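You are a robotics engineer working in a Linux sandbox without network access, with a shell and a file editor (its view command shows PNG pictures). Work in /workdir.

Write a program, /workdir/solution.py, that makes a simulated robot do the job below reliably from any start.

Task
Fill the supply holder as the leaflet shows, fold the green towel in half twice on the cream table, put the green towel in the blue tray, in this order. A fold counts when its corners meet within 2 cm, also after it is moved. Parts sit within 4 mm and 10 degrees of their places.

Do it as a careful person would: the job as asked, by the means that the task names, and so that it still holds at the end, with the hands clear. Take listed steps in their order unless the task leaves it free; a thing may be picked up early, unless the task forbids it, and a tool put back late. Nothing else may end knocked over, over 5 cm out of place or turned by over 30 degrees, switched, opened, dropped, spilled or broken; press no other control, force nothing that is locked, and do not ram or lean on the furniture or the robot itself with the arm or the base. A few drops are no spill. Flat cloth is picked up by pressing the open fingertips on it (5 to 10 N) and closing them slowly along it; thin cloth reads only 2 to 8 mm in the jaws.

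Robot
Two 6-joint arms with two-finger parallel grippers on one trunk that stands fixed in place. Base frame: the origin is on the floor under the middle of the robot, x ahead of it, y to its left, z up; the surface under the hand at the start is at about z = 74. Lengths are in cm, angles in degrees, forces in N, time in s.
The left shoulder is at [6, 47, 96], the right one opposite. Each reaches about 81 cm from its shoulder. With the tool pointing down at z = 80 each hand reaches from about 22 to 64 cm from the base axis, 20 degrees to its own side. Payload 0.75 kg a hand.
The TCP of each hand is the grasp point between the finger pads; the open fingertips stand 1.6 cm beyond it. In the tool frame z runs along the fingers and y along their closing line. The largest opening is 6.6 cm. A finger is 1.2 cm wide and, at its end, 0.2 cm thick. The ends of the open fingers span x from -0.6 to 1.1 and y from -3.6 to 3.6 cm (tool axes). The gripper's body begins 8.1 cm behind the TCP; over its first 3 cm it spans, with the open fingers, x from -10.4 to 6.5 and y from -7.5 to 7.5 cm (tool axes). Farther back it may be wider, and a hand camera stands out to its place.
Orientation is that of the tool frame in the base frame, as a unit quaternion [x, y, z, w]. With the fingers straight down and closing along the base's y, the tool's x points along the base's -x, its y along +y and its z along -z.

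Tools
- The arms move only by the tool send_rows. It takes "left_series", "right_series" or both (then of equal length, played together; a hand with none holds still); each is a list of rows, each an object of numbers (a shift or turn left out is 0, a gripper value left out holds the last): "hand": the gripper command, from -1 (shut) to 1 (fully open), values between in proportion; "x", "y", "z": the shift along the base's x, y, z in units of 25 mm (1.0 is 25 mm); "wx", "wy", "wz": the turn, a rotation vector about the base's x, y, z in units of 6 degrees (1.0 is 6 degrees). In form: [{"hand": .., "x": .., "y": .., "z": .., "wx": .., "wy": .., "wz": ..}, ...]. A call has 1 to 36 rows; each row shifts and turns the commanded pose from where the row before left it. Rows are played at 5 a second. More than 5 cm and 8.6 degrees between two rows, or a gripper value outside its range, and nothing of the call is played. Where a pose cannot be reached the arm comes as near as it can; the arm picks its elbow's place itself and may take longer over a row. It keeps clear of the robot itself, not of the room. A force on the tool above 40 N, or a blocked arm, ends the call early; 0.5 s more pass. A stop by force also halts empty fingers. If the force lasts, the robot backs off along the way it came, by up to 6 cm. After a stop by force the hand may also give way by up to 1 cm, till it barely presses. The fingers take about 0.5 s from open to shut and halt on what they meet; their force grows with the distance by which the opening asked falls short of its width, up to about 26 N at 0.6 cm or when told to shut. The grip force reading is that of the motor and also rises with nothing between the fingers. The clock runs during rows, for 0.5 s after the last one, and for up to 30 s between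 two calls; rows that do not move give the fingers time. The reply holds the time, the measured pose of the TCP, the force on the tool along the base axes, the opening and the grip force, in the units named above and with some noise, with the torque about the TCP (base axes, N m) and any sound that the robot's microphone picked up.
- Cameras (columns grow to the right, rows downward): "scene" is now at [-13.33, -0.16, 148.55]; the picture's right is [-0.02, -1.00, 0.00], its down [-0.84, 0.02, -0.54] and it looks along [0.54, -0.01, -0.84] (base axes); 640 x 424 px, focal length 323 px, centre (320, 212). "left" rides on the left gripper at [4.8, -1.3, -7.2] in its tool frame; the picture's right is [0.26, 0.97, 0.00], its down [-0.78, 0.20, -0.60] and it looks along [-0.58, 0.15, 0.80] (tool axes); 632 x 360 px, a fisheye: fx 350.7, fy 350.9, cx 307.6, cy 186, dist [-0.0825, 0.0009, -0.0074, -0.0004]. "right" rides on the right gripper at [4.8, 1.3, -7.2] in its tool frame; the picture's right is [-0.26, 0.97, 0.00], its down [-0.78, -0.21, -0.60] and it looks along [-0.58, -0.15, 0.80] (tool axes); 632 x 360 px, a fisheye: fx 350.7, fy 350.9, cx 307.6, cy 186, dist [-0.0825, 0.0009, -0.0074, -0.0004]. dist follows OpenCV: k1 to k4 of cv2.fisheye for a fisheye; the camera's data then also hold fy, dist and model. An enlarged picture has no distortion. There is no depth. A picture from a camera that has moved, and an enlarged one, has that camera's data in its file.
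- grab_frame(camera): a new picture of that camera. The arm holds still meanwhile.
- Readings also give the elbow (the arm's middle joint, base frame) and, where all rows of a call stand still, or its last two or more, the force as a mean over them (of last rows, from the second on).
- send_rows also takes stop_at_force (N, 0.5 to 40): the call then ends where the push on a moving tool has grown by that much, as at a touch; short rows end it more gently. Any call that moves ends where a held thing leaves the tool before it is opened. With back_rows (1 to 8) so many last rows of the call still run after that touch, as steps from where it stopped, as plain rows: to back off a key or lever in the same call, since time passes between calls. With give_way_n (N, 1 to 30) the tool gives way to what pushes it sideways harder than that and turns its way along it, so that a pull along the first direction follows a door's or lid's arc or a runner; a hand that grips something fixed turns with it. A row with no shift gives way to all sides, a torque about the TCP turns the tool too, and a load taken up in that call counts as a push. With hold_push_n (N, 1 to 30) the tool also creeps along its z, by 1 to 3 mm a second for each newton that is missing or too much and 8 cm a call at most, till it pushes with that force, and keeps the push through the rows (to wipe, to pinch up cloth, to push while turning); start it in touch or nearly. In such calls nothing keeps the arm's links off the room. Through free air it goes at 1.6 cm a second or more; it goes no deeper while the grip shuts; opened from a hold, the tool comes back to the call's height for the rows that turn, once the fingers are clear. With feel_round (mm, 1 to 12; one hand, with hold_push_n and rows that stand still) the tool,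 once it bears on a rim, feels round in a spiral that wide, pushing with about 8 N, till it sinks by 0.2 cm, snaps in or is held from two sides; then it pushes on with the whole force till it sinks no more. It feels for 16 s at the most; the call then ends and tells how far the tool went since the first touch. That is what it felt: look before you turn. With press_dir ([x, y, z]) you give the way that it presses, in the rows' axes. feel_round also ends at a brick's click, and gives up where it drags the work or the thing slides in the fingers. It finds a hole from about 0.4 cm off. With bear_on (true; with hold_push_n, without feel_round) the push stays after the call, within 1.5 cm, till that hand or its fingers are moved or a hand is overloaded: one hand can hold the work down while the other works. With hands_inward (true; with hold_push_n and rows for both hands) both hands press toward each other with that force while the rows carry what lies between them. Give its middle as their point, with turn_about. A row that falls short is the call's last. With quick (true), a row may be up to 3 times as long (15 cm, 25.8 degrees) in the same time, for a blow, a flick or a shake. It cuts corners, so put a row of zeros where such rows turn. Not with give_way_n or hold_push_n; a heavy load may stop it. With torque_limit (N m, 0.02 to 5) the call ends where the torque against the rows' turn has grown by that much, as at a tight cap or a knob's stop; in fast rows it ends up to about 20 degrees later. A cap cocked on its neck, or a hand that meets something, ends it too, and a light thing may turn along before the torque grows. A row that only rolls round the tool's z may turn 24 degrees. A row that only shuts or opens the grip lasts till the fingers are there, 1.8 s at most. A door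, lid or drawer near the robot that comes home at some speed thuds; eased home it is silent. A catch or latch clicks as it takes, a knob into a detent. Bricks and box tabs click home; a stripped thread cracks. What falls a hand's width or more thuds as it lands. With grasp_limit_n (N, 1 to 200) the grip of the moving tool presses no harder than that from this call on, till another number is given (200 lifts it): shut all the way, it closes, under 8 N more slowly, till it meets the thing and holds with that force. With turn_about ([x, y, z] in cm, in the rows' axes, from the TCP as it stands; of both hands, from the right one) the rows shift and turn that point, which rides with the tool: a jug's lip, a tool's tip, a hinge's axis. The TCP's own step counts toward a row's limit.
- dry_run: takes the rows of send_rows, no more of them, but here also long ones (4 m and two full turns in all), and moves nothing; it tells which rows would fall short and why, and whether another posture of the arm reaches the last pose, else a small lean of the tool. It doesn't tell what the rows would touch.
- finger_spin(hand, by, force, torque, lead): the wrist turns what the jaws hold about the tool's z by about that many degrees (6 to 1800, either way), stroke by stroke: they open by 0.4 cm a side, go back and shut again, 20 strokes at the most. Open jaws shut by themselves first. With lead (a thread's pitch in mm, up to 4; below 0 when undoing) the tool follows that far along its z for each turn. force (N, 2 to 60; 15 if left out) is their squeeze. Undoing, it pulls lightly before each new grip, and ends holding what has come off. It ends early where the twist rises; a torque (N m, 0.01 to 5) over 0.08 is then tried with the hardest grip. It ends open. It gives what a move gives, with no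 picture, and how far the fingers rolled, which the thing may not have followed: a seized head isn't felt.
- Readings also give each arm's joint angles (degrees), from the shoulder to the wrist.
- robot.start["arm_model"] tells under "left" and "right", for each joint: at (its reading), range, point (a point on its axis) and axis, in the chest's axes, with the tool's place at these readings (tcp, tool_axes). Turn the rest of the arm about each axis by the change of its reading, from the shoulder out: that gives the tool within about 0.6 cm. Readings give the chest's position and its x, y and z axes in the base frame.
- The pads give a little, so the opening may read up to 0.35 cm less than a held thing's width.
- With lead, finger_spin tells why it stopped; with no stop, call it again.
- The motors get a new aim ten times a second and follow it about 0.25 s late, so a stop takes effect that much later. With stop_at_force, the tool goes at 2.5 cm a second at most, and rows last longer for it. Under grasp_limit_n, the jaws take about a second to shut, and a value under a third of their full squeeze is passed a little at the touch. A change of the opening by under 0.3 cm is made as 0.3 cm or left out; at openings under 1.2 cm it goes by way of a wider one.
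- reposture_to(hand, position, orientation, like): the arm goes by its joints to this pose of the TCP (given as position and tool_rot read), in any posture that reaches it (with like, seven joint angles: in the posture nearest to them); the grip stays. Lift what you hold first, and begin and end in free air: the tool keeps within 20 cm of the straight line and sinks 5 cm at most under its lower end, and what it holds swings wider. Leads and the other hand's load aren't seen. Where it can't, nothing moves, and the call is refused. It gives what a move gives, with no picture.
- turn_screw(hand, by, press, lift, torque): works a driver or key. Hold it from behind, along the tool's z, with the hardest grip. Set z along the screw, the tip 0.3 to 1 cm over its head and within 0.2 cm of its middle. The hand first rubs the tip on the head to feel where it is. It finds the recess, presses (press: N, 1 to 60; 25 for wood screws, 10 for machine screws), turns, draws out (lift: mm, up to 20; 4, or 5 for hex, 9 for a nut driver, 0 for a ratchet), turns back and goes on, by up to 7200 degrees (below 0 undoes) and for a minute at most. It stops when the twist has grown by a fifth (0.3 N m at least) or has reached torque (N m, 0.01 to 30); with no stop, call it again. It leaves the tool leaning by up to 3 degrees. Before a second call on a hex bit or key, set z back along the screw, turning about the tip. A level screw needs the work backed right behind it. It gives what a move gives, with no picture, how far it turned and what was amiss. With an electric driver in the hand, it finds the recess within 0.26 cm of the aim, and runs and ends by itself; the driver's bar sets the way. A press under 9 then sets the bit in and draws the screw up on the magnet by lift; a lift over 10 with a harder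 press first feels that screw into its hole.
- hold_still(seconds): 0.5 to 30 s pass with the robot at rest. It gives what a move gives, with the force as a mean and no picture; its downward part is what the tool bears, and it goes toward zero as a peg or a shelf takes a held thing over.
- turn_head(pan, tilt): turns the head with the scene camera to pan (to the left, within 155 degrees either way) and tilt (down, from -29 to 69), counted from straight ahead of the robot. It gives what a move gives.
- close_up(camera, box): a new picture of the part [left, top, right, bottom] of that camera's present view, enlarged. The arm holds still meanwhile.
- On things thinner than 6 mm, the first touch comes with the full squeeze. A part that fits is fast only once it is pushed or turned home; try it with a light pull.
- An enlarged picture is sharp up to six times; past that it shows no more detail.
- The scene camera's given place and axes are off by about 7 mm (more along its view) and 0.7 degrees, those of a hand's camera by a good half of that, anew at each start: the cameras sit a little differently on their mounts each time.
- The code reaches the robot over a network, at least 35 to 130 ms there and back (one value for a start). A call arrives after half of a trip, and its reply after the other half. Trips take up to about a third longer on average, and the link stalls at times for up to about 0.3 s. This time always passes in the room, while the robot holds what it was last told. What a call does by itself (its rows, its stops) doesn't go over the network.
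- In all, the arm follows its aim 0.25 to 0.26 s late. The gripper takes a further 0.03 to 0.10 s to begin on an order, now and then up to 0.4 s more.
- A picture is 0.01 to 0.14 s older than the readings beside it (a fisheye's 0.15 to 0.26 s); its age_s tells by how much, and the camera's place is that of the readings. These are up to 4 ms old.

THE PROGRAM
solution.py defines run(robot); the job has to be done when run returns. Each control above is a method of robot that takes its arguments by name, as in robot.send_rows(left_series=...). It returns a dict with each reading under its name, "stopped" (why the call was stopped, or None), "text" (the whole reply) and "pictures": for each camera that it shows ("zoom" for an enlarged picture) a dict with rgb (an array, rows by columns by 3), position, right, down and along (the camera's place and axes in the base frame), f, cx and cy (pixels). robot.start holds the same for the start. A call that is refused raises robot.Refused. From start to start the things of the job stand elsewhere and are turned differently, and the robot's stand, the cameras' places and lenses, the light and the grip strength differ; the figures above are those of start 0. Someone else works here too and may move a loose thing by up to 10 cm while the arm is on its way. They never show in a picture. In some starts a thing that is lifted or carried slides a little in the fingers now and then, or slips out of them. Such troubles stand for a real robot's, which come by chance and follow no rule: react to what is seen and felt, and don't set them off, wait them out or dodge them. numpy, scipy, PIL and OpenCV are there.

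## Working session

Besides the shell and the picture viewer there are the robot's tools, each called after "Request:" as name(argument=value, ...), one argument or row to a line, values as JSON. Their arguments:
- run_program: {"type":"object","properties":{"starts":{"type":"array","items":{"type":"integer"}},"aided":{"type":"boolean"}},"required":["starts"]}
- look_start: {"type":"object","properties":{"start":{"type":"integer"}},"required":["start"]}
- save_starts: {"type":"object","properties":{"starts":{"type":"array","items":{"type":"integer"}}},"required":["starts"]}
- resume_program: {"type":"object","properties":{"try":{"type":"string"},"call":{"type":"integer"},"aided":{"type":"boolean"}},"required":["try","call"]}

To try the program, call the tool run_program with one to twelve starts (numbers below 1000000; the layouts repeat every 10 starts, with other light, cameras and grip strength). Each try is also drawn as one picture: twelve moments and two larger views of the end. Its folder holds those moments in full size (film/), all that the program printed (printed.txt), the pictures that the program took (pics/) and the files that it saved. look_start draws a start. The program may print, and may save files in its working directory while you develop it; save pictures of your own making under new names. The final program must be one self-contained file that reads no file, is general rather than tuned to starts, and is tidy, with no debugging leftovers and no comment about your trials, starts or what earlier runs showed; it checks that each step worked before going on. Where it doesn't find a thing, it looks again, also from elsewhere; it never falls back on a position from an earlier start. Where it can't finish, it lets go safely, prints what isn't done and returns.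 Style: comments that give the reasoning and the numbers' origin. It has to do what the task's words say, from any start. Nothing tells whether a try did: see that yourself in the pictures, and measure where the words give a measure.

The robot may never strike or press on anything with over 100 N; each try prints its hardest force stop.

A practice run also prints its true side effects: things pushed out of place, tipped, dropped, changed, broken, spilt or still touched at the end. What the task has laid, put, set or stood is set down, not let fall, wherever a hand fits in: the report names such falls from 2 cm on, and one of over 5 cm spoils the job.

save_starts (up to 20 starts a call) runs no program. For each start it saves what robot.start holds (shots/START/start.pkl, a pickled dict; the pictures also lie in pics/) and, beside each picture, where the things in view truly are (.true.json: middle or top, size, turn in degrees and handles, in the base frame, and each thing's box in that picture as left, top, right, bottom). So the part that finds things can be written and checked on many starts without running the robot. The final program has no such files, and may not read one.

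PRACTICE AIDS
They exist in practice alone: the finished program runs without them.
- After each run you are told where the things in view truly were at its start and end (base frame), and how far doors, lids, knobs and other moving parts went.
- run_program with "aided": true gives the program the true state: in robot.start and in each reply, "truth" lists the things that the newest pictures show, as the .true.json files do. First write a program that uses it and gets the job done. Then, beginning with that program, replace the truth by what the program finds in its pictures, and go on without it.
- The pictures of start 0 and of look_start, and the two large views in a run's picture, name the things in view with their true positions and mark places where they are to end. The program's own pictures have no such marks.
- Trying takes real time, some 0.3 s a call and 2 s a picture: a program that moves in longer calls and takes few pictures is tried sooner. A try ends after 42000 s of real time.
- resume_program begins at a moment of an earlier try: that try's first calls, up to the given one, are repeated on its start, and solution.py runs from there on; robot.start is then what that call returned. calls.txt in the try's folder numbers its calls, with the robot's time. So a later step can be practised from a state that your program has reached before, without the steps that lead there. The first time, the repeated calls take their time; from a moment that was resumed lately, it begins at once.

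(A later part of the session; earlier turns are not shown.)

```bash
cd /workdir; wc -l src/*.py; cat src/60_cloth.py
```

```text
  136 src/10_geometry.py
  304 src/15_things.py
  292 src/20_robot.py
  131 src/30_calib.py
  205 src/40_survey.py
  227 src/50_fill.py
  331 src/60_cloth.py
   37 src/90_main.py
 1663 total

# ---------------------------------------------------------------- folding the towel

LAYER = 0.1   # thickness of the pressed cloth, and what each layer adds twice to the reading of the shut jaws
# Above the usual 5 to 10 N: some of the push is lost to the joints' friction, and both fingers have to bear.
PRESS = 16
PINCH = 4.5   # opening for the first crease: wider, the fingers gather a lopsided double pleat; narrower, they slip


class Folder:
    """Folds the towel and takes it to the tray.

    The cloth is stiff and slippery: held by its corners it curls. So the first fold is made by lifting the
    towel along the crease, and the second by carrying one end of the taut strip over to the other.
    """

    def __init__(self, rig, table_edge, tray):
        self.rig, self.arms = rig, (rig.left, rig.right)
        self.near = max(table_edge + 2.0, 32.0)   # the folded towel's near side: close to the robot, for its reach
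        # Its middle after the first fold, so that a finger fits between its right end and the tray.
        self.middle = np.clip(tray.pos[1] + Tray.HALF[1] + 5 + TOWEL_SIZE[1] / 2, 0, 4)

    def carry(self, paths, speed=12):
        """Move with cloth in the fingers. A move stops when the cloth settles flatter in them, so go on from there."""
        for _ in range(4):
            arm, poses = next(iter(paths.items()))
            points = [arm.pose()[0]] + [pos for pos, _ in poses]
            stopped = self.rig.move(paths, speed)
            here = arm.pose()[0]
            log('  carried',[(a.pose()[0]-p[-1][0],a.width) for a,p in paths.items()],stopped and stopped[:50]) #DEV
            if not stopped and norm(here - points[-1]) < 2.5:
                return
            leg = np.argmin([norm(here - a) + norm(b - here) - norm(b - a) for a, b in zip(points, points[1:])])
            leg = min(leg + (not stopped), len(poses) - 1)   # no stop: that pose was out of reach
            paths = {arm: poses[leg:] for arm, poses in paths.items()}

    def press(self, arms, rows=({},) * 6, **options):
        """Play rows for one or both hands while their fingertips bear on what is under them."""
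        series = {f"{arm.side}_series": list(rows) for arm in arms}
        return self.rig.call("send_rows", **series, press_dir=[0, 0, -1], **{"hold_push_n": PRESS, **options})["stopped"]

    def touch_down(self, goals, opening, **options):
        """Set the fingertips of one or both hands down at these (point, tool axes) and keep them pressed."""
        for height, speed in ((2.2, 8), (1.1, 5)):
            self.rig.move({arm: [tips(point, height, axes)] for arm, (point, axes) in goals.items()}, speed, opening)
            opening = None
        self.press(goals, bear_on=True, **options)

    def level(self, arms):
        """Half a degree of tilt leaves one finger in the air; giving way to the torque brings both to bear."""
        self.press(arms, bear_on=True, give_way_n=3)
        log('  level',[(tipof(a),rotvec(a.pose()[1]@DOWN.T),a.reading('force'),a.reading('ft_torque')) for a in arms]) #DEV

    def close(self, arms, opening, steps=np.zeros((11, 6)), **options):
        """Shut the pressed fingers slowly, while the hand makes these steps (turn, shift)."""
        rest = list(zip(np.linspace(opening, 0, 12)[1:], steps))
        # The call ends early whenever the pleat gives, as if something had left the fingers: go on from there.
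        while rest and self.press(arms, [{"hand": hand_value(w), **row(step)} for w, step in rest] + [{}],
                                  grasp_limit_n=200, **options):
            log('  closing',self.rig.state['stopped'][:60],[a.width for a in arms]) #DEV
            rest = [(w, step) for w, step in rest[1:] if w < max(arm.width for arm in arms) - 0.1]
        self.rig.call("send_rows", **{f"{arm.side}_series": [{"hand": -1}] for arm in arms})
        log('  shut',[(tipof(a),a.width,rotvec(a.pose()[1]@DOWN.T)) for a in arms]) #DEV
        if min(arm.width for arm in arms) < 0.15:
            raise Setback("the fingers have not caught the cloth")

    def sweep(self, seen, edge, inward, axes, pin, thickness, wind):
        """Gather all layers at an edge: the outer finger slides on the bare table and pushes them against the
        inner one, which stands still on them, pin cm from the edge. Pinched from above, only the top layer would come."""
        arm, across, opening = self.rig.right, np.cross(inward, UP), min(pin + 0.7, FULL)
        tilts = np.minimum(np.degrees(np.arctan2(thickness, np.linspace(opening, 0, 12))), 8)
        def rep(name): #DEV
            t,R,w=tipof(arm),arm.pose()[1],arm.width; e=[t+sg*w/2*R[:,1]*np.sign(R[:,1]@inward) for sg in (1,-1)] #DEV
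            log('  SW',name,'w',w,'tilt',round(float(rotvec(R@axes.T)@across),1),'in',round(float((e[0]-edge)@inward),2),'out',round(float((e[1]-edge)@inward),2),'F',round(-(inward@arm.reading('force')),1),arm.reading('force')[2],'T',round(-(across@arm.reading('ft_torque')),2)) #DEV
        point, tilted = edge + inward * (pin - opening / 2), rot(across * tilts[0]) @ axes
        arm.go(tips(point, 5.5, tilted), speed=17, opening=opening)
        check_unmoved(self.rig, seen.view, seen.outline, "green", "towel")
        self.touch_down({arm: (point, tilted)}, opening)
        self.level([arm])
        rep('level'); record(arm,'level',edge=edge,inward=inward) #DEV
        # The soft arm has to be wound up against the outer finger's friction, and tilted to keep that finger down.
        early = wind * (np.arange(11) < 3) / 3
        self.close([arm], opening, [np.r_[across * tilt, inward * (shift - TIP * np.radians(tilt))]
                                    for tilt, shift in zip(np.diff(tilts) + 2 * early, opening / 22 + early)])
        rep('end'); record(arm,'shut') #DEV

    def let_out(self, way, step, rows, rise):
        """Undo a sweep: the inner finger pins the layers, so that none slips back while the hem unrolls."""
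        arm = self.rig.right
        self.press([arm], [{}] * 6, hold_push_n=6, bear_on=True)
        record(arm,'pinned'); log('   tip',tipof(arm),arm.reading('force')) #DEV
        self.press([arm], [{"hand": hand_value(w), **row(np.r_[0, 0, 0, step * way])} for w in np.linspace(1.2, 6.4, rows)] + [{}] * 2,
                   hold_push_n=6, bear_on=True)
        record(arm,'opened'); log('   tip',tipof(arm),arm.reading('force'),self.rig.state['stopped']) #DEV
        tcp, axes = arm.pose()
        arm.go((tcp + 7 * UP, axes), (tcp + rise * UP, axes), speed=15)
        return tcp + TIP * axes[:, 2] + arm.width / 2 * way

    def look(self, low, high):
        """What shows of the towel between these two corners on the table."""
        box = block(at(low, TABLE), at(high, TABLE + 3))
        return Towel(self.rig.zoom(box), box)

    def find(self, size, what):
        """The towel, which should now be about this long along x and y."""
        towel = look_for(self.rig, find_towel, "the towel")
        log('SEEN',what,towel.size,towel.corners[:,:2].ravel(),cs(self.rig)); keept(towel); scene(self.rig,what,towel.view) #DEV
        if np.abs(towel.size - size).max() > 3.5:
            raise Trouble(f"the towel does not lie {what}: it measures {towel.size[0]:.0f} by {towel.size[1]:.0f} cm")
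        return towel

    def pinch(self):
        """Pinch the flat towel on its long middle line, 3 cm from each end. Returns both (point, tool axes)."""
        right, towel = self.rig.right, self.find(TOWEL_SIZE, "flat")
        first_sighting(right, towel)
        for y in (-3, -15):   # the right arm's postures in the two later grasps
            xy = (max(self.near + 6, towel.middle[0] - 8), towel.middle[1] + y)
            right.go(right.reachable(xy, 14, DOWN), right.reachable(xy, 9, DOWN), speed=17)
            sight_towel(right, towel)
        ends = (towel.corners[0] + towel.corners[3]) / 2, (towel.corners[1] + towel.corners[2]) / 2
        along, goals = unit(ends[0] - ends[1]), {}
        ahead = np.cross(along, UP)
        for arm, end in zip(self.arms, ends):
            middle = np.mean([towel.edge(end - arm.sign * 2.7 * along, way) for way in (ahead, -ahead)], axis=0)
            # Pressed down, the soft arm creeps 0.45 cm forward; the half degree takes the excess load off the nearer finger.
            goals[arm] = middle - (0.1 + 0.1 * arm.sign) * ahead, rot(0.5 * along) @ tool(heading(along) - 90 - arm.sign * 90)
        self.rig.move({arm: [tips(point, 14, axes), tips(point, 7, axes)] for arm, (point, axes) in goals.items()}, 17, PINCH)
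        for arm in self.arms:
            sight_towel(arm, towel)
        c0=corners(self.rig) #DEV
        self.rig.move({arm: [tips(point, 5, axes)] for arm, (point, axes) in goals.items()}, 17)
        self.touch_down(goals, PINCH)
        self.level(self.arms)
        self.close(self.arms, PINCH)
        scene(self.rig,'pinched',self.rig.zoom(block(towel.outline.min(0),towel.outline.max(0)+[0,0,3]))); log('PINCH',(corners(self.rig)-c0)[[0,3,1,2],0]) #DEV
        return goals

    def first_fold(self):
        """Lift the towel by its middle line till the halves hang together, and lay them down away from the robot."""
        goals = self.pinch()
        half = norm(self.arms[0].pose()[0] - self.arms[1].pose()[0]) / 2 + 0.1

        def over(arm, x, z, lean):   # x from the crease's place
            return arm.reachable((self.near + 14 + x, self.middle + arm.sign * half), z, rot([0, lean, 0]) @ tool(-arm.sign * 90))

        lay = [(-21, 17, 0), (-21, 14.5, 0), (-12.3, 10.3, 6), (-7.3, 5, 12)]
        self.carry({arm: [tips(point, 6, axes), tips(point, 17, axes)] for arm, (point, axes) in goals.items()})
        scene(self.rig,'hanging',self.rig.zoom(np.mean([g[0] for g in goals.values()],0)+block([-6,-22,0],[6,22,19]))); c=corners(self.rig); log('HANG',c[3]-c[0],c[2]-c[1],[a.width for a in self.arms]) #DEV
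        self.carry({arm: [over(arm, *p) for p in lay] for arm in self.arms})
        self.carry({arm: [over(arm, -3.3, 2.5, 14), over(arm, -1.3, 1.8, 14)] for arm in self.arms})
        self.rig.call("send_rows", **{f"{arm.side}_series": [{"hand": hand_value(2.5)}, {}] for arm in self.arms})
        self.rig.move({arm: [over(arm, 2.7, 2.5, 10), over(arm, 2.7, 10, 0)] for arm in self.arms}, 14)
        self.retire()

    def retire(self):
        """Park both hands by way of the table's near side, well clear of the holder."""
        self.rig.move({arm: [([32, arm.sign * 38, 98], DOWN)] for arm in self.arms}, 17)
        self.rig.park()

    def smooth_crease(self):
        """The first crease stands as a stiff tube, which would buckle aside in the second fold: press it flatter."""
        strip = self.find(TOWEL_SIZE / [2, 1], "folded once")
        ahead, left = strip.axes.T[:2]
        self.rig.move({arm: [([32, arm.sign * 38, 98], DOWN)] for arm in self.arms}, 17, FULL)
        for offsets in ((14, -5), (9.5, -9.5), (5, -14)):
            spots = [strip.edge(strip.middle + y * left, -ahead, 3) + 13.2 * ahead for y in offsets]
            goals = {arm: (spot, arm.reachable(spot, 2, tool(heading(ahead)))[1]) for arm, spot in zip(self.arms, spots)}
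            above = {arm: [tips(spot, 5, axes)] for arm, (spot, axes) in goals.items()}
            self.rig.move(above, 17)
            self.touch_down(goals, None, hold_push_n=12)
            self.rig.move(above, 12)
        self.retire()

    def second_fold(self):
        """Take the strip's right end, draw it up till the left end lies in the middle, and carry it over to that."""
        arm, strip = self.rig.right, self.find(TOWEL_SIZE / [2, 1], "folded once")
        ahead, left = strip.axes.T[:2]
        # Held in its middle, the end stays flat; held off it, the longer side droops.
        end = strip.edge(strip.edge(strip.corners[1] + 5 * ahead + 4 * left, -ahead) + 6.9 * ahead, -left)
        x = end[0]
        guide, leaning = self.rig.left, rot([-20, 0, 0]) @ DOWN
        spot = strip.edge(strip.edge(strip.corners[0] + 5 * ahead - 4 * left, -ahead) + 6 * ahead, left) - 4 * left
        self.rig.move({arm: [([32, -38, 98], DOWN)], guide: [([32, 38, 98], DOWN)]}, 17)
        self.sweep(strip, end, left, tool(heading(ahead)), 5.3, 0.11, 0.3)

        def over(xy, z, lean, turn=0):   # the hand leans to the left
            return arm.reachable(xy, z, rot([0, 0, turn]) @ rot([-lean, 0, 0]) @ DOWN)

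        guide.go(tips(spot, 12, leaning), tips(spot, 5, leaning), speed=17, opening=0)
        self.touch_down({guide: (spot, leaning)}, None, hold_push_n=6)
        height, x = (guide.pose()[0] + TIP * leaning[:, 2])[2] - TABLE, (spot[0] - 6 + 6.9 + x) / 2
        log('  guide',tipof(guide)-spot,guide.reading('force')) #DEV
        length = spot[1] - end[1] - 5.3
        path = ((12.5, 7, 3.5, -10), (3.5, 13, 5.8, -20), (-4, 17, 7.6, -15))
        self.carry({arm: [over((x, y - length + less), z, lean) for y, z, less, lean in path],
                    guide: [tips((x - 6.9 + 6, y), height, leaning) for y, *_ in path]}, speed=9)
        log('  guided',tipof(guide),guide.reading('force')) #DEV
        snap(self.rig,'GUIDED',np.array([x,-15,TABLE+4]),17) #DEV
        guide.go(tips((x, -4), 5, leaning), tips((x - 3, 10), 14, leaning), ([32, 38, 98], DOWN), speed=17)
        snap(self.rig,'HUNG',np.array([x,-15,TABLE+4]),17) #DEV
        tail = self.look((x - 13, -8), (x + 12, 8))
        log('dragged',0,cs(self.rig)); log('  seen',tail.corners[:,:2].ravel()); keept(tail) #DEV
        side = [tail.edge(tail.corners[0] + 5 * AHEAD - back * LEFT, -AHEAD, 0.5) for back in (1.5, 7)]
        turn = np.clip(heading(side[0] - side[1]) - 91, -12, 12)   # the towel's own edge runs a degree askew
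        ahead, left = rot([0, 0, turn]).T[:2]
        # The held end lands a little beyond the hand's line, and the more so the more the drag has turned the tail.
        end = tail.edge(side[0] + (P['lat'] - 0.03 * turn) * ahead, left)
        log('  turn',round(turn,1),'end',end) #DEV
        self.carry({arm: [over(end - back * left, z, lean, turn) for back, z, lean in ((19.3, 17, 0), (12.3, 11, 10), (6.9, 5.5, 10))]})
        self.carry({arm: [over(end - P['short'] * left, 1.5, -2, turn)]}, speed=8)
        log('  down',tipof(arm)-end); scene(self.rig,'down',self.rig.zoom(end+block([-9,-14,0],[10,4,3]))) #DEV
        self.let_out(left, 0.5, 6, 14)
        arm.go(over(end - 22 * LEFT, 14, 0), speed=17, opening=0)
        corner = self.look((x - 13, -8), (x + 12, 8)).corners[0]
        point = at(corner + 1.3 * ahead - 1.8 * left, TABLE)
        arm.go(*(tips(point - 2 * left, z, DOWN) for z in (7, 4)), speed=17)
        self.pat(point, DOWN, 2 * left)
        arm.go(tips(point, 7, DOWN), speed=12)
        self.rig.park()

    def pat(self, point, axes, stroke=np.zeros(3)):
        """The grip leaves the layers' ends bent up: come at them with this stroke and press them flat at the point."""
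        arm, floor = self.rig.right, point[2] - TABLE
        log('  before pat',point,cs(self.rig)) #DEV
        arm.go(tips(point - stroke, floor + 3.5, axes), speed=12, opening=0)
        arm.go(tips(point - stroke, floor + 2.2, axes), tips(point, floor + 1.4, axes), speed=5)
        self.press([arm], hold_push_n=6, bear_on=True)
        log('   pat',tipof(arm)-point,arm.reading('force')); record(arm,'pat') #DEV
        arm.go(tips(point, floor + 3.5, axes), speed=12)

    def slide(self, spot, shift, axes, turn=0.0):
        """Shift and turn the folded towel under the open right hand. Pressed together, its layers move as one."""
        arm, floor = self.rig.right, spot[2] - TABLE
        arm.go(tips(spot, floor + 3.2, axes), speed=8)
        arm.go(tips(spot, floor + 1.6, axes), speed=5)
        self.press([arm], hold_push_n=8, bear_on=True)
        self.press([arm], hold_push_n=8, bear_on=True, give_way_n=3)
        rows = int(norm(shift) / 0.6) + 3
        step = np.r_[0, 0, turn, shift + 0.6 * unit(shift)] / rows   # the soft arm trails by 0.6 cm
        self.press([arm], [row(step)] * rows + [{}], hold_push_n=8, bear_on=True)
        log('slid',shift,tipof(arm)-spot-shift,arm.reading('force'),self.rig.state['stopped']) #DEV
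        tcp, axes = arm.pose()
        arm.go((tcp + 8 * UP, axes), ([32, -44, 98], DOWN), speed=17)

    def line_up(self, tray):
        """Slide the folded towel beside the tray and square to it."""
        arm, pack = self.rig.right, self.find(TOWEL_SIZE / 2, "folded twice")
        ahead, left = pack.axes.T[:2]
        # 4.5 cm of bare table are left between them for the fingers, and for lifting the end over the wall.
        goal = tray.world([np.clip(tray.local(pack.middle)[0], -3.5, 3), Tray.HALF[1] + 4.5 + TOWEL_SIZE[1] / 4, 0]) + 2.5 * tray.axes[:, 1]
        spot = at(pack.middle + 2.5 * left, TABLE)   # clear of the second crease, which stands 2 cm high
        axes = arm.reachable(np.maximum(spot, goal), 0, tool(heading(ahead)))[1]
        arm.go(([32, -38, 98], DOWN), tips(spot, 7, axes), speed=17, opening=FULL)
        check_unmoved(self.rig, pack.view, pack.outline, "green", "towel")
        self.slide(spot, at(goal - spot, 0), axes, heading(tray.axes[:, 0]) - heading(ahead))

    def transfer(self):
        """Draw the folded towel over the tray's left wall by its closed end, so that nothing touches its corners."""
        arm, guide = self.arms[::-1]
        overview = self.rig.zoom(OVERVIEW)
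        tray = look_for(self.rig, find_tray, "the tray", overview).levelled()
        rim = tray.world(block(at(-Tray.HALF, 0), at(Tray.HALF + [3, 0], 0)))   # its far wall hides 3 cm of table
        savecal(self.rig,edge=self.near-2); before(self); t0=trayat(self.rig) #DEV
        self.line_up(tray)
        square = tool(heading(tray.axes[:, 0]))
        for z in (15, 8):
            arm.go(arm.reachable(tray.world([-3, -4, 0]), z, square), speed=17)
            sight_thing(arm, arm.look(), tray, 1.2)
        arm.go(arm.reachable(tray.world([-3, -4, 0]), 15, square), ([32, -42, 98], DOWN), speed=17)
        check_unmoved(self.rig, overview, rim, "blue", "tray")
        pack = self.find(TOWEL_SIZE / 2, "folded twice")
        ahead, left = pack.axes.T[:2]
        # Gathering the closed end would draw the top layer back, were its corner not held down meanwhile.
        spot = pack.corners[0] + 1.8 * ahead - 2.2 * left
        leaning = guide.reachable(spot, 0, rot([-20, 0, 0]) @ DOWN)[1]
        guide.go(([32, 38, 98], DOWN), tips(spot, 12, leaning), tips(spot - left, 5, leaning), speed=17, opening=0)
        self.touch_down({guide: (spot, leaning)}, None, hold_push_n=8)
        end = pack.edge(pack.middle + P['off'] * ahead, -left)
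        along, start = tray.local(end + P['pin'] * left)[:2]
        lean = P['lean']
        # Leaning towards the corners, the hand pays out the top layer, which the wall takes up.
        lift = [(start, 2.5, 12), (start - 1, 5.5, 0.6 * lean), (start - 3, 8, 0.9 * lean), (10, 8, lean)]

        def over(y, z, lean):
            return tips(tray.world([along, y, 0]), z, rot([-lean, 0, 0]) @ rot([0, -back, 0]) @ square)

        for back in range(0, 30, 2):   # the same lean for reach throughout keeps the held end level
            if all(arm.reaches(*over(*point)) for point in lift):
                break
        log('  back',back,along,start) #DEV
        self.sweep(pack, end, left, rot([0, -back, 0]) @ tool(heading(ahead)), P['pin'], 0.5, P['wind'])
        guide.go(tips(spot, 5, leaning), tips(spot + 10 * LEFT, 14, leaning), ([32, 38, 98], DOWN), speed=17)
        snap(self.rig,'freed',pack.middle,15) #DEV
        along = tray.local(arm.fingertips())[0]
        self.carry({arm: [over(*point) for point in lift]}, speed=8)
        snap(self.rig,'lifted',tray.pos+20*LEFT,17) #DEV
        self.carry({arm: [over(5, 6.5, lean), over(-8.3, 6, lean)]}, speed=10)
        snap(self.rig,'in',tray.pos,17) #DEV
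        self.carry({arm: [over(-9, 5.5, 10), over(-9.8, 4.8, -25)]}, speed=6)
        snap(self.rig,'unrolled',tray.pos,17) #DEV
        arm.grip(2.5)
        arm.go(over(-13, 11, -25), ([32, -50, 100], DOWN), speed=14, opening=FULL)
        snap(self.rig,'dropped',tray.pos,15); log('TRAY',trayat(self.rig)-t0) #DEV
        pack = look_for(self.rig, find_towel, "the towel")
        outline = tray.local(pack.outline)
        gap = Tray.HALF[1] - Tray.WALL - outline[:, 1].max()
        spot = tray.world([outline[outline[:, 1] > 0, 0].min() + 6, outline[:, 1].max() - 6, Tray.FLOOR])
        log('  gap',gap,trel(self.rig)) #DEV
        if gap > 1.6:
            axes = arm.reachable(spot + gap * LEFT, 0, square)[1]
            arm.go(tips(spot, 10, axes), speed=17)
            self.slide(spot, (gap - 1.0) * tray.axes[:, 1], axes)
            snap(self.rig,'drawn',tray.pos,15); log('TRAY',trayat(self.rig)-t0,trel(self.rig)) #DEV
            pack = look_for(self.rig, find_towel, "the towel")
        point = at(pack.corners[0] + 1.5 * tray.axes[:, 0] - 2.3 * tray.axes[:, 1], TABLE + Tray.FLOOR)
        local = tray.local(point); log('  patpoint',local,tray.local(corners(self.rig)[2])) #DEV
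        if np.all(np.abs(tray.local(point)[:2]) < Tray.HALF - 2.3):
            axes = arm.reachable(point, 1, square)[1]
            arm.go(tips(point - 1.5 * tray.axes[:, 1], 10, axes), speed=17, opening=0)
            self.pat(point, axes, 1.5 * tray.axes[:, 1])
            arm.go(tips(point, 12, axes), speed=15)
        self.rig.park()
        scene(self.rig,'end',self.rig.zoom(tray.world(block([-14,-11,0],[14,11,4])))); snap(self.rig,'END',tray.pos,15); log('TRAY',trayat(self.rig)-t0,trel(self.rig)) #DEV

    def check_stowed(self):
        tray = look_for(self.rig, find_tray, "the tray").levelled()
        towel = look_for(self.rig, find_towel, "the towel")
        inside = np.all(np.abs(tray.local(towel.outline)[:, :2]) < Tray.HALF + [2, 1], axis=1)
        log('STOWED',inside.mean(),towel.size) #DEV
        if inside.mean() < 0.95:
            raise Trouble("the towel does not lie within the tray")
```

```bash
cd /workdir; cat src/20_robot.py src/90_main.py; cat build.sh; cat dev/exp53.py; cat dev/devlib.py
```

```text
# ---------------------------------------------------------------- arms

def finger_rings(opening):
    """Cross-sections of both fingers from tip to root, in tool axes, four corners each (measured in side views)."""
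    sections = [(1.7, -0.5, 0.75, 0.0, 0.25), (0.85, -0.75, 0.95, 0.0, 0.5), (0.0, -1.0, 1.1, 0.0, 0.8),
                (-1.0, -1.35, 1.3, 0.05, 1.2), (-2.0, -1.7, 1.5, 0.1, 1.6), (-3.0, -2.15, 1.8, 0.15, 2.0),
                (-4.0, -2.6, 2.1, 0.2, 2.3), (-5.5, -3.1, 2.8, 0.3, 2.7)]   # z, x from, x to, inner and outer face
    return np.array([[[[x, side * (opening / 2 + y), z] for x in (x0, x1) for y in (inner, outer)]
                      for z, x0, x1, inner, outer in sections] for side in (-1, 1)])


def hand_points(opening):
    """Points on the outside of the hand, in tool axes: fingers, their rail, and the cameras on both sides."""
    rings = finger_rings(opening)
    boxes = [([-2, -7.6, -9.8], [2, 7.6, -7.3]), ([2, -2.3, -9.4], [6.4, 2.3, -7.0]), ([-12, -2.3, -13.8], [-7, 2.3, -9.4])]
    solid = [np.stack(np.meshgrid(*(np.linspace(a, b, int((b - a) / 1.5) + 2) for a, b in zip(*box))), -1) for box in boxes]
    return np.vstack([p.reshape(-1, 3) for p in [rings, (rings[:, :, 1] + rings[:, :, 3]) / 2] + solid])


def tool(yaw=0.0, lean=0.0):
    """Tool axes: fingers down, the hand leaning back towards the robot by lean, all turned about the vertical by yaw."""
    return rot([0, 0, yaw]) @ rot([0, -lean, 0]) @ DOWN


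def tips(xy, height, axes):
    """The pose that has the middle of the fingertips this high over the table."""
    return at(xy, TABLE + height) - TIP * axes[:, 2], axes


class Arm:
    """One arm: its kinematics and what has been learned of the error of its readings.

    'True' poses are in the frame of the scene camera, in which everything is located.
    """

    JOINTS = [0, 1, 3, 4, 5, 6]    # the third of the seven listed joints is locked
    REACH = 59.3                   # shoulder to wrist: 60.6 when stretched, less a margin
    WRIST = 20.0                   # wrist to TCP (arm model)
    # Degrees that each joint's command has to go back before friction lets the joint follow. Measured by
    # reversing them, and taken a little low so as not to overshoot; the shoulder's holds at 50 cm of reach.
    PLAY = np.array([0.35, 1.3, 0.9, 0.2, 0.1, 0.0])

    def __init__(self, rig, side):
        self.rig, self.side = rig, side
        self.sign = 1 if side == "left" else -1
        self.model = rig.state["arm_model"][side]
        self.chest = np.array(rig.state["chest position"], float)
        self.shoulder = self.chest + self.model["point"][1]
        self.sightings = []        # (read TCP, Jacobian, error as turn and shift)
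        self.mount = None          # true less given place of the hand camera, tool axes
        self.lead = np.zeros(6)    # where each joint's command stands in its play, from -1 to 1

    def reading(self, name):
        return self.rig.state[f"{self.side}_{name}"]

    @property
    def width(self):
        return self.reading("grip_width")

    def read_pose(self):
        return np.array(self.reading("position"), float), Rotation.from_quat(self.reading("tool_rot")).as_matrix()

    def _kinematics(self, angles):
        """TCP, tool axes, and the Jacobian (turn, shift) per degree of each joint."""
        m, turn, shift, axes, points = self.model, np.eye(3), self.chest, [], []
        for j in self.JOINTS:
            axis, point = np.array(m["axis"][j]), np.array(m["point"][j])
            axes.append(turn @ axis)
            points.append(turn @ point + shift)
            step = rot(axis * (angles[j] - m["at"][j]))
            shift, turn = shift + turn @ (point - step @ point), turn @ step
        tcp, axes = turn @ m["tcp"] + shift, np.array(axes)
        jacobian = np.hstack([axes, np.radians(np.cross(axes, tcp - np.array(points)))]).T
        return tcp, turn @ np.array(m["tool_axes"]).T, jacobian

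    def _jacobian_at(self, pos, axes):
        angles = np.array(self.reading("joint angles"), float)
        for _ in range(25):
            tcp, tool, jacobian = self._kinematics(angles)
            miss = np.r_[rotvec(axes @ tool.T), pos - tcp]
            if norm(miss) < 0.3:
                break
            step = np.linalg.solve(jacobian.T @ jacobian + 1e-3 * np.eye(6), jacobian.T @ miss)
            angles[self.JOINTS] += step / max(1, np.abs(step).max() / 20)
        return jacobian

    @staticmethod
    def _covariance(a, b):
        """Prior of the error at two poses: offsets of the joints (the wrist's are the large ones),
        the scene camera's own error, and a part that changes over a hand's length or two."""
        joints = np.diag(np.square([1.0, 1.0, 1.0, 4.0, 2.0, 3.0]))
        common = np.diag(np.square([0.5] * 3 + [1.0] * 3))
        local = np.diag(np.square([0.5] * 3 + [0.35] * 3)) * np.exp(-0.5 * (norm(a[0] - b[0]) / 15) ** 2)
        return a[1] @ joints @ b[1].T + common + local

    def learn(self, pos, axes):
        """Note that the tool is truly at this pose now."""
        read_pos, read_axes = self.read_pose()
        error = np.r_[rotvec(axes @ read_axes.T), pos - read_pos]
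        self.sightings = [s for s in self.sightings if norm(s[0] - read_pos) > 2.5]
        self.sightings.append((read_pos, self._jacobian_at(read_pos, read_axes), error))
        play = np.diag(np.square([0.35] * 3 + [0.15] * 3) .tolist() * len(self.sightings))
        gram = np.block([[self._covariance(a, b) for b in self.sightings] for a in self.sightings])
        self.weights = np.linalg.solve(gram + play, np.concatenate([s[2] for s in self.sightings]))

    def error(self, pos, axes):
        """Expected error (turn, shift) of the readings at a pose: a Gaussian process over the sightings."""
        if not self.sightings:
            return np.zeros(6)
        here = (pos, self._jacobian_at(pos, axes))
        return np.hstack([self._covariance(here, s) for s in self.sightings]) @ self.weights

    def pose(self):
        """Best estimate of the true pose."""
        pos, axes = self.read_pose()
        error = self.error(pos, axes)
        return pos + error[3:], rot(error[:3]) @ axes

    def fingertips(self):
        """Best estimate of the point between the fingertips."""
        pos, axes = self.pose()
        return pos + TIP * axes[:, 2]

    def to_reading(self, pos, axes):
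        """What the arm will read when it is truly at this pose."""
        error = np.zeros(6)
        for _ in range(2):
            error = self.error(pos - error[3:], rot(-error[:3]) @ axes)
        return pos - error[3:], rot(-error[:3]) @ axes

    def reaches(self, pos, axes):
        pos, axes = self.to_reading(np.asarray(pos, float), axes)
        return norm(pos - self.WRIST * axes[:, 2] - self.shoulder) < self.REACH

    def reachable(self, xy, height, axes):
        """The fingertips' pose, with the hand leaning back towards the robot as far as the reach asks."""
        for lean in range(0, 31, 2):
            pose = tips(xy, height, rot([0, -lean, 0]) @ axes)
            if self.reaches(*pose):
                break
        return pose

    def look(self):
        """A hand picture, its camera placed by the best estimate; view.tcp and view.tool are the pose with it."""
        self.rig.call("hold_still", seconds=0.5)  # the picture is up to 0.26 s old: let the arm settle
        return self.view(self.rig.call("grab_frame", camera=self.side)["pictures"][self.side])

    def view(self, picture):
        view, (read_pos, read_axes) = View(picture), self.read_pose()
        if self.mount is not None:
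            view.pos = view.pos + read_axes @ self.mount
        view = view.moved(self.error(read_pos, read_axes), read_pos)
        view.tcp, view.tool = self.pose()
        return view

    def correct(self, change):
        """Learn from a picture whose camera had to be moved by change (about the TCP) to fit."""
        pos, axes = self.pose()
        self.learn(pos + change[3:], rot(change[:3]) @ axes)

    def go(self, *poses, **options):
        return self.rig.move({self: poses}, **options)

    def can_go(self, *poses):
        """Whether the robot itself expects to get through these poses."""
        reply = self.rig.robot.dry_run(**{f"{self.side}_series": [row(leg) for leg in self.legs(poses)]})
        return not reply.get(f"{self.side} hand would fall short")

    def legs(self, poses):
        """The (turn, shift) from each of these true poses to the next, beginning where the tool is."""
        read = [self.read_pose()] + [self.to_reading(np.asarray(p, float), r) for p, r in poses]
        return [np.r_[rotvec(b[1] @ a[1].T), b[0] - a[0]] for a, b in zip(read, read[1:])]

    def rows(self, steps):
        """Rows for these steps (turn, shift), with the play added for each joint that reverses."""
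        angles, rows = np.array(self.reading("joint angles"), float), []
        for step in steps:
            tcp, _, jacobian = self._kinematics(angles)
            turns = np.linalg.solve(jacobian.T @ jacobian + 1e-5 * np.eye(6), jacobian.T @ step).clip(-20, 20)
            angles[self.JOINTS] += turns
            cross = np.clip(self.lead + np.clip(turns / 0.08, -1, 1), -1, 1) - self.lead
            self.lead += cross
            play = self.PLAY * [1, norm((tcp - self.shoulder)[:2]) / 50, 1, 1, 1, 1]
            rows.append(row(step + jacobian @ (cross * play / 2)))
        return rows

    def nudge(self, point, shift, down=0.0):
        """Shift a point of the tool (tool axes) sideways by a few millimetres while the tool sinks by down.

        The shift is left to the wrist, whose play is the smallest: half a centimetre tilts the tool by under
        two degrees, and shoulder and elbow need not reverse. A small roll to and fro keeps the wrist from sticking.
        """
        axes = self.pose()[1]
        wrist = self._kinematics(np.array(self.reading("joint angles"), float))[2][:, 3:5]
        moves = wrist[3:] + np.radians(np.cross(wrist[:3].T, axes @ point)).T
        step = wrist @ np.linalg.lstsq(moves[:2], shift[:2], rcond=0.1)[0].clip(-3, 3) - np.r_[0, 0, 0, UP * down]
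        roll = np.r_[2 * self.read_pose()[1][:, 2], 0, 0, 0]
        return self.send(self.rows([step / 2 + roll, step / 2 - roll]))["stopped"]

    def send(self, rows, **options):
        return self.rig.call("send_rows", **{f"{self.side}_series": rows}, **options)

    def grip(self, width, rows=3, **options):
        return self.send([{"hand": hand_value(width)}] + [{}] * (rows - 1), **options)


def hand_value(width):
    """Gripper command for an opening in cm."""
    return float(np.clip(2 * width / FULL - 1, -1, 1))


def row(step):
    """A row of send_rows from a turn in degrees and a shift in cm."""
    return dict(zip(("wx", "wy", "wz", "x", "y", "z"), (np.asarray(step, float) / np.repeat([6, 2.5], 3)).tolist()))


SCENE_PIVOT = np.array([50.0, 0.0, TABLE])


class Rig:
    """The robot with its latest readings."""

    def __init__(self, robot):
        self.robot, self.state = robot, dict(robot.start)
        self.left, self.right = Arm(self, "left"), Arm(self, "right")
        self.frame = None                 # the scene camera's whole view, for aiming its enlargements
        self.scene_error = np.zeros(6)    # its true less its given place: turn about SCENE_PIVOT, shift

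    def call(self, name, **arguments):
        reply = getattr(self.robot, name)(**arguments)
        self.state.update(reply)
        return reply

    def move(self, paths, speed=15.0, opening=None, **options):
        """Lead one or both tools through lists of true poses, at speed cm/s. Returns why it stopped, or None."""
        steps = {arm: [] for arm in paths}
        for legs in zip(*(arm.legs(poses) for arm, poses in paths.items())):
            # Five rows a second; 3.4 cm and 6 degrees a row leave room for the play under the rows' limit.
            count = int(np.ceil(max(max(norm(leg[3:]) * 5 / min(speed, 17), norm(leg[:3]) / 6, 2) for leg in legs)))
            for arm, leg in zip(paths, legs):
                steps[arm] += [leg / count] * count
        series = {arm: arm.rows(steps[arm]) for arm in paths}
        for rows in series.values():
            if opening is not None:
                rows[0]["hand"] = hand_value(opening)
        total = len(next(iter(series.values())))
        for first in range(0, total, 36):
            part = {f"{arm.side}_series": rows[first:first + 36] for arm, rows in series.items()}
            stopped = self.call("send_rows", **part, **options)["stopped"]
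            if stopped:
                return stopped
        return None

    def park(self):
        """Both hands up and to the sides, where they hide nothing from the scene camera."""
        self.move({arm: [([25, arm.sign * 50, 108], DOWN)] for arm in (self.left, self.right)}, speed=20)

    def withdraw(self):
        """Let go of anything in the fingers, go straight up out of the way of things, and park."""
        arms = (self.left, self.right)
        for arm in arms:
            arm.grip(FULL)
        self.move({arm: [(at(pos, max(pos[2], TABLE + 14)), axes)] for arm in arms for pos, axes in [arm.pose()]}, 12)
        self.park()

    def aim_head(self, pan, tilt):
        self.call("turn_head", pan=pan, tilt=tilt)
        self.call("hold_still", seconds=0.5)
        self.frame = View(self.call("grab_frame", camera="scene")["pictures"]["scene"])

    def zoom(self, points, margin=4):
        """An enlarged scene picture that shows these points."""
        frame = self.frame.moved(self.scene_error, SCENE_PIVOT)
        uv = frame.project(np.asarray(points, float).reshape(-1, 3))
        low = np.clip(uv.min(0) - margin, 0, frame.size - 20)
        high = np.clip(uv.max(0) + margin, low + 19, frame.size - 1)
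        reply = self.call("close_up", camera="scene", box=[int(v) for v in np.r_[low, high]])
        return View(reply["pictures"]["zoom"]).moved(self.scene_error, SCENE_PIVOT)


def persist(rig, step, *arguments, tries=3):
    """Do a step, starting it afresh with empty, parked hands after each setback."""
    for _ in range(tries):
        try:
            return step(*arguments)
        except Setback as setback:
            reason = str(setback)
            print(f"Setback: {reason}.")
            log('SETBACK',reason) #DEV
            rig.withdraw()
    raise Trouble(reason)

# ---------------------------------------------------------------- the job

def survey(rig):
    """Clear the view, correct the scene camera, and find what stays put: holder, leaflet and table edge."""
    rig.park()
    rig.aim_head(*HEAD_VIEWS[0])
    overview = rig.zoom(OVERVIEW)
    holder, tray = look_for(rig, find_holder, "the holder", overview), look_for(rig, find_tray, "the tray", overview)
    holder = level_scene(rig, holder, tray, overview.pos)[0]
    overview = overview.moved(rig.scene_error, SCENE_PIVOT)
    seats, leaflet = look_for(rig, find_leaflet, "the leaflet", overview)
    table_edge = look_for(rig, find_table_edge, "the table's edge", overview)
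    return Filler(rig, holder, leaflet, seats), Folder(rig, table_edge, tray)


def run(robot):
    rig = Rig(robot)
    to_do = ["fill the holder", "fold the towel once", "fold it again", "put it in the tray"]
    try:
        filler, folder = survey(rig)
        persist(rig, filler.calibrate)
        if not SKIP_FILL: #DEV
            filler.fill()
        to_do.pop(0)
        persist(rig, folder.first_fold)
        to_do.pop(0)
        folder.smooth_crease()
        persist(rig, folder.second_fold)
        to_do.pop(0)
        persist(rig, folder.transfer)
        folder.check_stowed()
        print("All done.")
    except (Trouble, robot.Refused) as trouble:
        log('TROUBLE',trouble) #DEV
        rig.withdraw()
        print(f"Stopped: {trouble}. Not done: {'; '.join(to_do)}.")
#!/bin/bash
# build.sh final | [CAL=file.pkl] build.sh [extra dev files...]: concatenates the sources into solution.py
cd /workdir
if [ "$1" = final ]; then cat src/*.py | python3 -c "
import sys
ded=None
for l in sys.stdin:
    ind=len(l)-len(l.lstrip())
    if l.rstrip().endswith('#DEV'):
        if l.split('#DEV')[0].rstrip().endswith(':'): ded=ind
        continue
    if ded is not None and l.strip() and ind>ded: l=l[4:]
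    else: ded=None
    sys.stdout.write(l)" > solution.py
else cat src/*.py dev/devlib.py "$@" > solution.py; fi
if [ -n "$CAL" ]; then echo "CAL='$(base64 -w0 $CAL)'" >> solution.py; fi
python3 -c "import ast;ast.parse(open('solution.py').read())"
_run=run
def run(robot):
    global P; cloth_only()
    P=draw(robot,short=[3.4],lat=[6.3],pin=[4.0,4.6],wind=[0.2],off=[0.3],lean=[30,48]); log('VAR',{k:P[k] for k in('pin','lean')})
    _run(robot)

# ---- dev helpers
import pickle as _pickle
LOG=open('log.txt','w')
np.set_printoptions(precision=2,suppress=True,linewidth=200)
import time as _time
_T0=_time.time()
def log(*a): print(f'[{_time.time()-_T0:.0f}]',*a,file=LOG,flush=True)
def truth(rig,name):
    for t in rig.state.get('truth',[]):
        if t['name']==name: return t
def st(arm):
    p,R=arm.pose()
    return f"{arm.side} t={arm.rig.state['t']} p={p} w={rotvec(R@DOWN.T)} F={arm.reading('force')} width={arm.width} gf={arm.reading('gripper_force')}"
def fold_err(rig):
    t=truth(rig,'green towel');c=np.array(t['own_corners']);return f"L {c[3]-c[0]} R {c[2]-c[1]} open {t['lies_open']} top {t['top_z']}"
def tipof(a):
    p,R=a.pose(); return p+TIP*R[:,2]
_K=[0]
def keep(view,things,others=(),mask=None):
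    im=view.rgb.copy()
    if mask is not None: im[mask>0]=im[mask>0]//2+np.uint8([40,0,0])
    for t in things:
        for a in seen_edges(view,t,others,mask)[1]: cv2.circle(im,(int(a[0]*16),int(a[1]*16)),11,(0,255,255),-1,cv2.LINE_AA,4)
    _K[0]+=1; cv2.imwrite(f'k{_K[0]:03d}.jpg',im[:,:,::-1])
def tpart(rig,name):
    t=next((t for t in rig.state.get('truth',[]) if all(w in t['name'] for w in name.split())),None)
    return t and (t['centre'],t['tilt'])
def tfoot(rig,part):
    t=next((t for t in rig.state.get('truth',[]) if all(w in t['name'] for w in part.name.split())),None)
    return t and (np.array(t['centre'])-[0,0,part.height/2+74.8],t['tilt'])

def cs(rig,shot=None):
    if shot is not None: rig.zoom(shot+block([-17,-22,0],[17,22,5]))
    t=truth(rig,'green towel')
    if not t: return 'no truth'
    c=np.array(t['own_corners']);return f"{(c[0]).round(1).tolist()}+{(c[1:]-c[0]).round(1).tolist()} max {norm(c[:,None]-c[None]).max():.1f} top {t['top_z']}"
def keept(t):
    im=t.plan.draw(t.view,t.view.rgb)[90:-90,90:-90].copy()
    for a in t.plan.index(t.outline[::3])-90: im[int(np.clip(a[1],0,im.shape[0]-1)),int(np.clip(a[0],0,im.shape[1]-1))]=(255,0,0)
    _K[0]+=1; cv2.imwrite(f'k{_K[0]:03d}.jpg',np.rot90(im.transpose(1,0,2),2)[:,:,::-1])

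def snap(rig,name,p,r=12):
    v=rig.zoom(p+block([-r,-r,0],[r,r,3])); _K[0]+=1; cv2.imwrite(f'k{_K[0]:03d}.jpg',v.rgb[:,:,::-1]); log('SNAP',name,_K[0],cs(rig),round(rig.right.width,2),tipof(rig.right))
def savecal(rig,**k):
    _pickle.dump(dict(k,arms=[{n:getattr(a,n,None) for n in ('sightings','weights','mount','model')} for a in (rig.left,rig.right)],err=rig.scene_error,frame={n:(v if n!='rgb' else None) for n,v in rig.frame.__dict__.items()}),open('cal.pkl','wb'))
def loadcal(robot):
    import base64
    c=_pickle.loads(base64.b64decode(CAL)); st0=dict(robot.start); st0['arm_model']={s:d['model'] for s,d in zip(('left','right'),c['arms'])}
    class R: start=st0
    rig=Rig(R); rig.robot=robot
    for a,d in zip((rig.left,rig.right),c['arms']): a.__dict__.update(d)
    rig.scene_error=c['err']; rig.frame=View.__new__(View); rig.frame.__dict__.update(c['frame'])
    return rig,c
def corners(rig):
    t=truth(rig,'green towel'); return np.array(t['own_corners']) if t else np.zeros((4,3))
SKIP_FILL=False
def shot(arm,name):
    v=arm.view(arm.rig.call("grab_frame",camera=arm.side)["pictures"][arm.side]); _K[0]+=1
    im=v.rgb[:,:,::-1].copy(); cv2.putText(im,f'{name} {arm.width:.2f}',(200,20),0,.6,(255,0,255),2); cv2.imwrite(f'k{_K[0]:03d}.jpg',im); log('SHOT',name,_K[0],arm.width,tipof(arm),cs(arm.rig))
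def saveview(a,name):
    v=a.view(a.rig.call('grab_frame',camera=a.side)['pictures'][a.side]); _pickle.dump({k:x for k,x in v.__dict__.items() if k!='maps'},open(f'{name}_{a.side}.pkl','wb'))
def draw(robot,**k):
    rng=np.random.default_rng(int(abs(robot.start['left_position'][0]*1e4+robot.start['pictures']['scene']['rgb'].sum())))
    return {n:v[rng.integers(len(v))] for n,v in k.items()}
def pat(rig,spots,z=1.0):
    arm=rig.right; pack=look_for(rig,find_towel,'towel'); c=pack.corners
    for a,b in spots:
        p=c[1]+a*AHEAD+b*unit(c[0]-c[1]); R=tool(90)
        arm.go(tips(p,9,R),tips(p,4,R),speed=17,opening=0.3); arm.go(tips(p,z,R),speed=5); log('  pat',tipof(arm),arm.reading('force')); arm.go(tips(p,7,R),speed=12)
    rig.park(); snap(rig,'PATTED',pack.middle)
def after(*a): pass
def cloth_only():
    global SKIP_FILL; SKIP_FILL=True
    def cal(s):
        first_sighting(s.arm,look_for(s.rig,find_towel,'towel')); s.rig.park()
    Filler.calibrate=cal
def rel(rig):
    t=truth(rig,'blue tray'); c=corners(rig)
    return (c[0]-t['centre'])[:2] if t else None

REC=[]
def record(arm,name,**k):
    v=arm.view(arm.rig.call("grab_frame",camera=arm.side)["pictures"][arm.side])
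    REC.append(dict(k,name=name,P=dict(P),width=arm.width,corners=corners(arm.rig),view={n:x for n,x in v.__dict__.items() if n!='maps'}))
    _pickle.dump(REC,open('rec.pkl','wb')); log('REC',name,len(REC)-1,arm.width,cs(arm.rig))
def before(self): pass

SCN=[]
def scene(rig,name,v):
    SCN.append(dict(name=name,corners=corners(rig),tip=tipof(rig.right),view={n:x for n,x in v.__dict__.items() if n!='maps'})); _pickle.dump(SCN,open('scn.pkl','wb'))

def trayat(rig):
    t=truth(rig,'blue tray'); return np.array(t['centre'][:2]) if t else np.zeros(2)
def trel(rig): return corners(rig)[0][:2]-trayat(rig)
```

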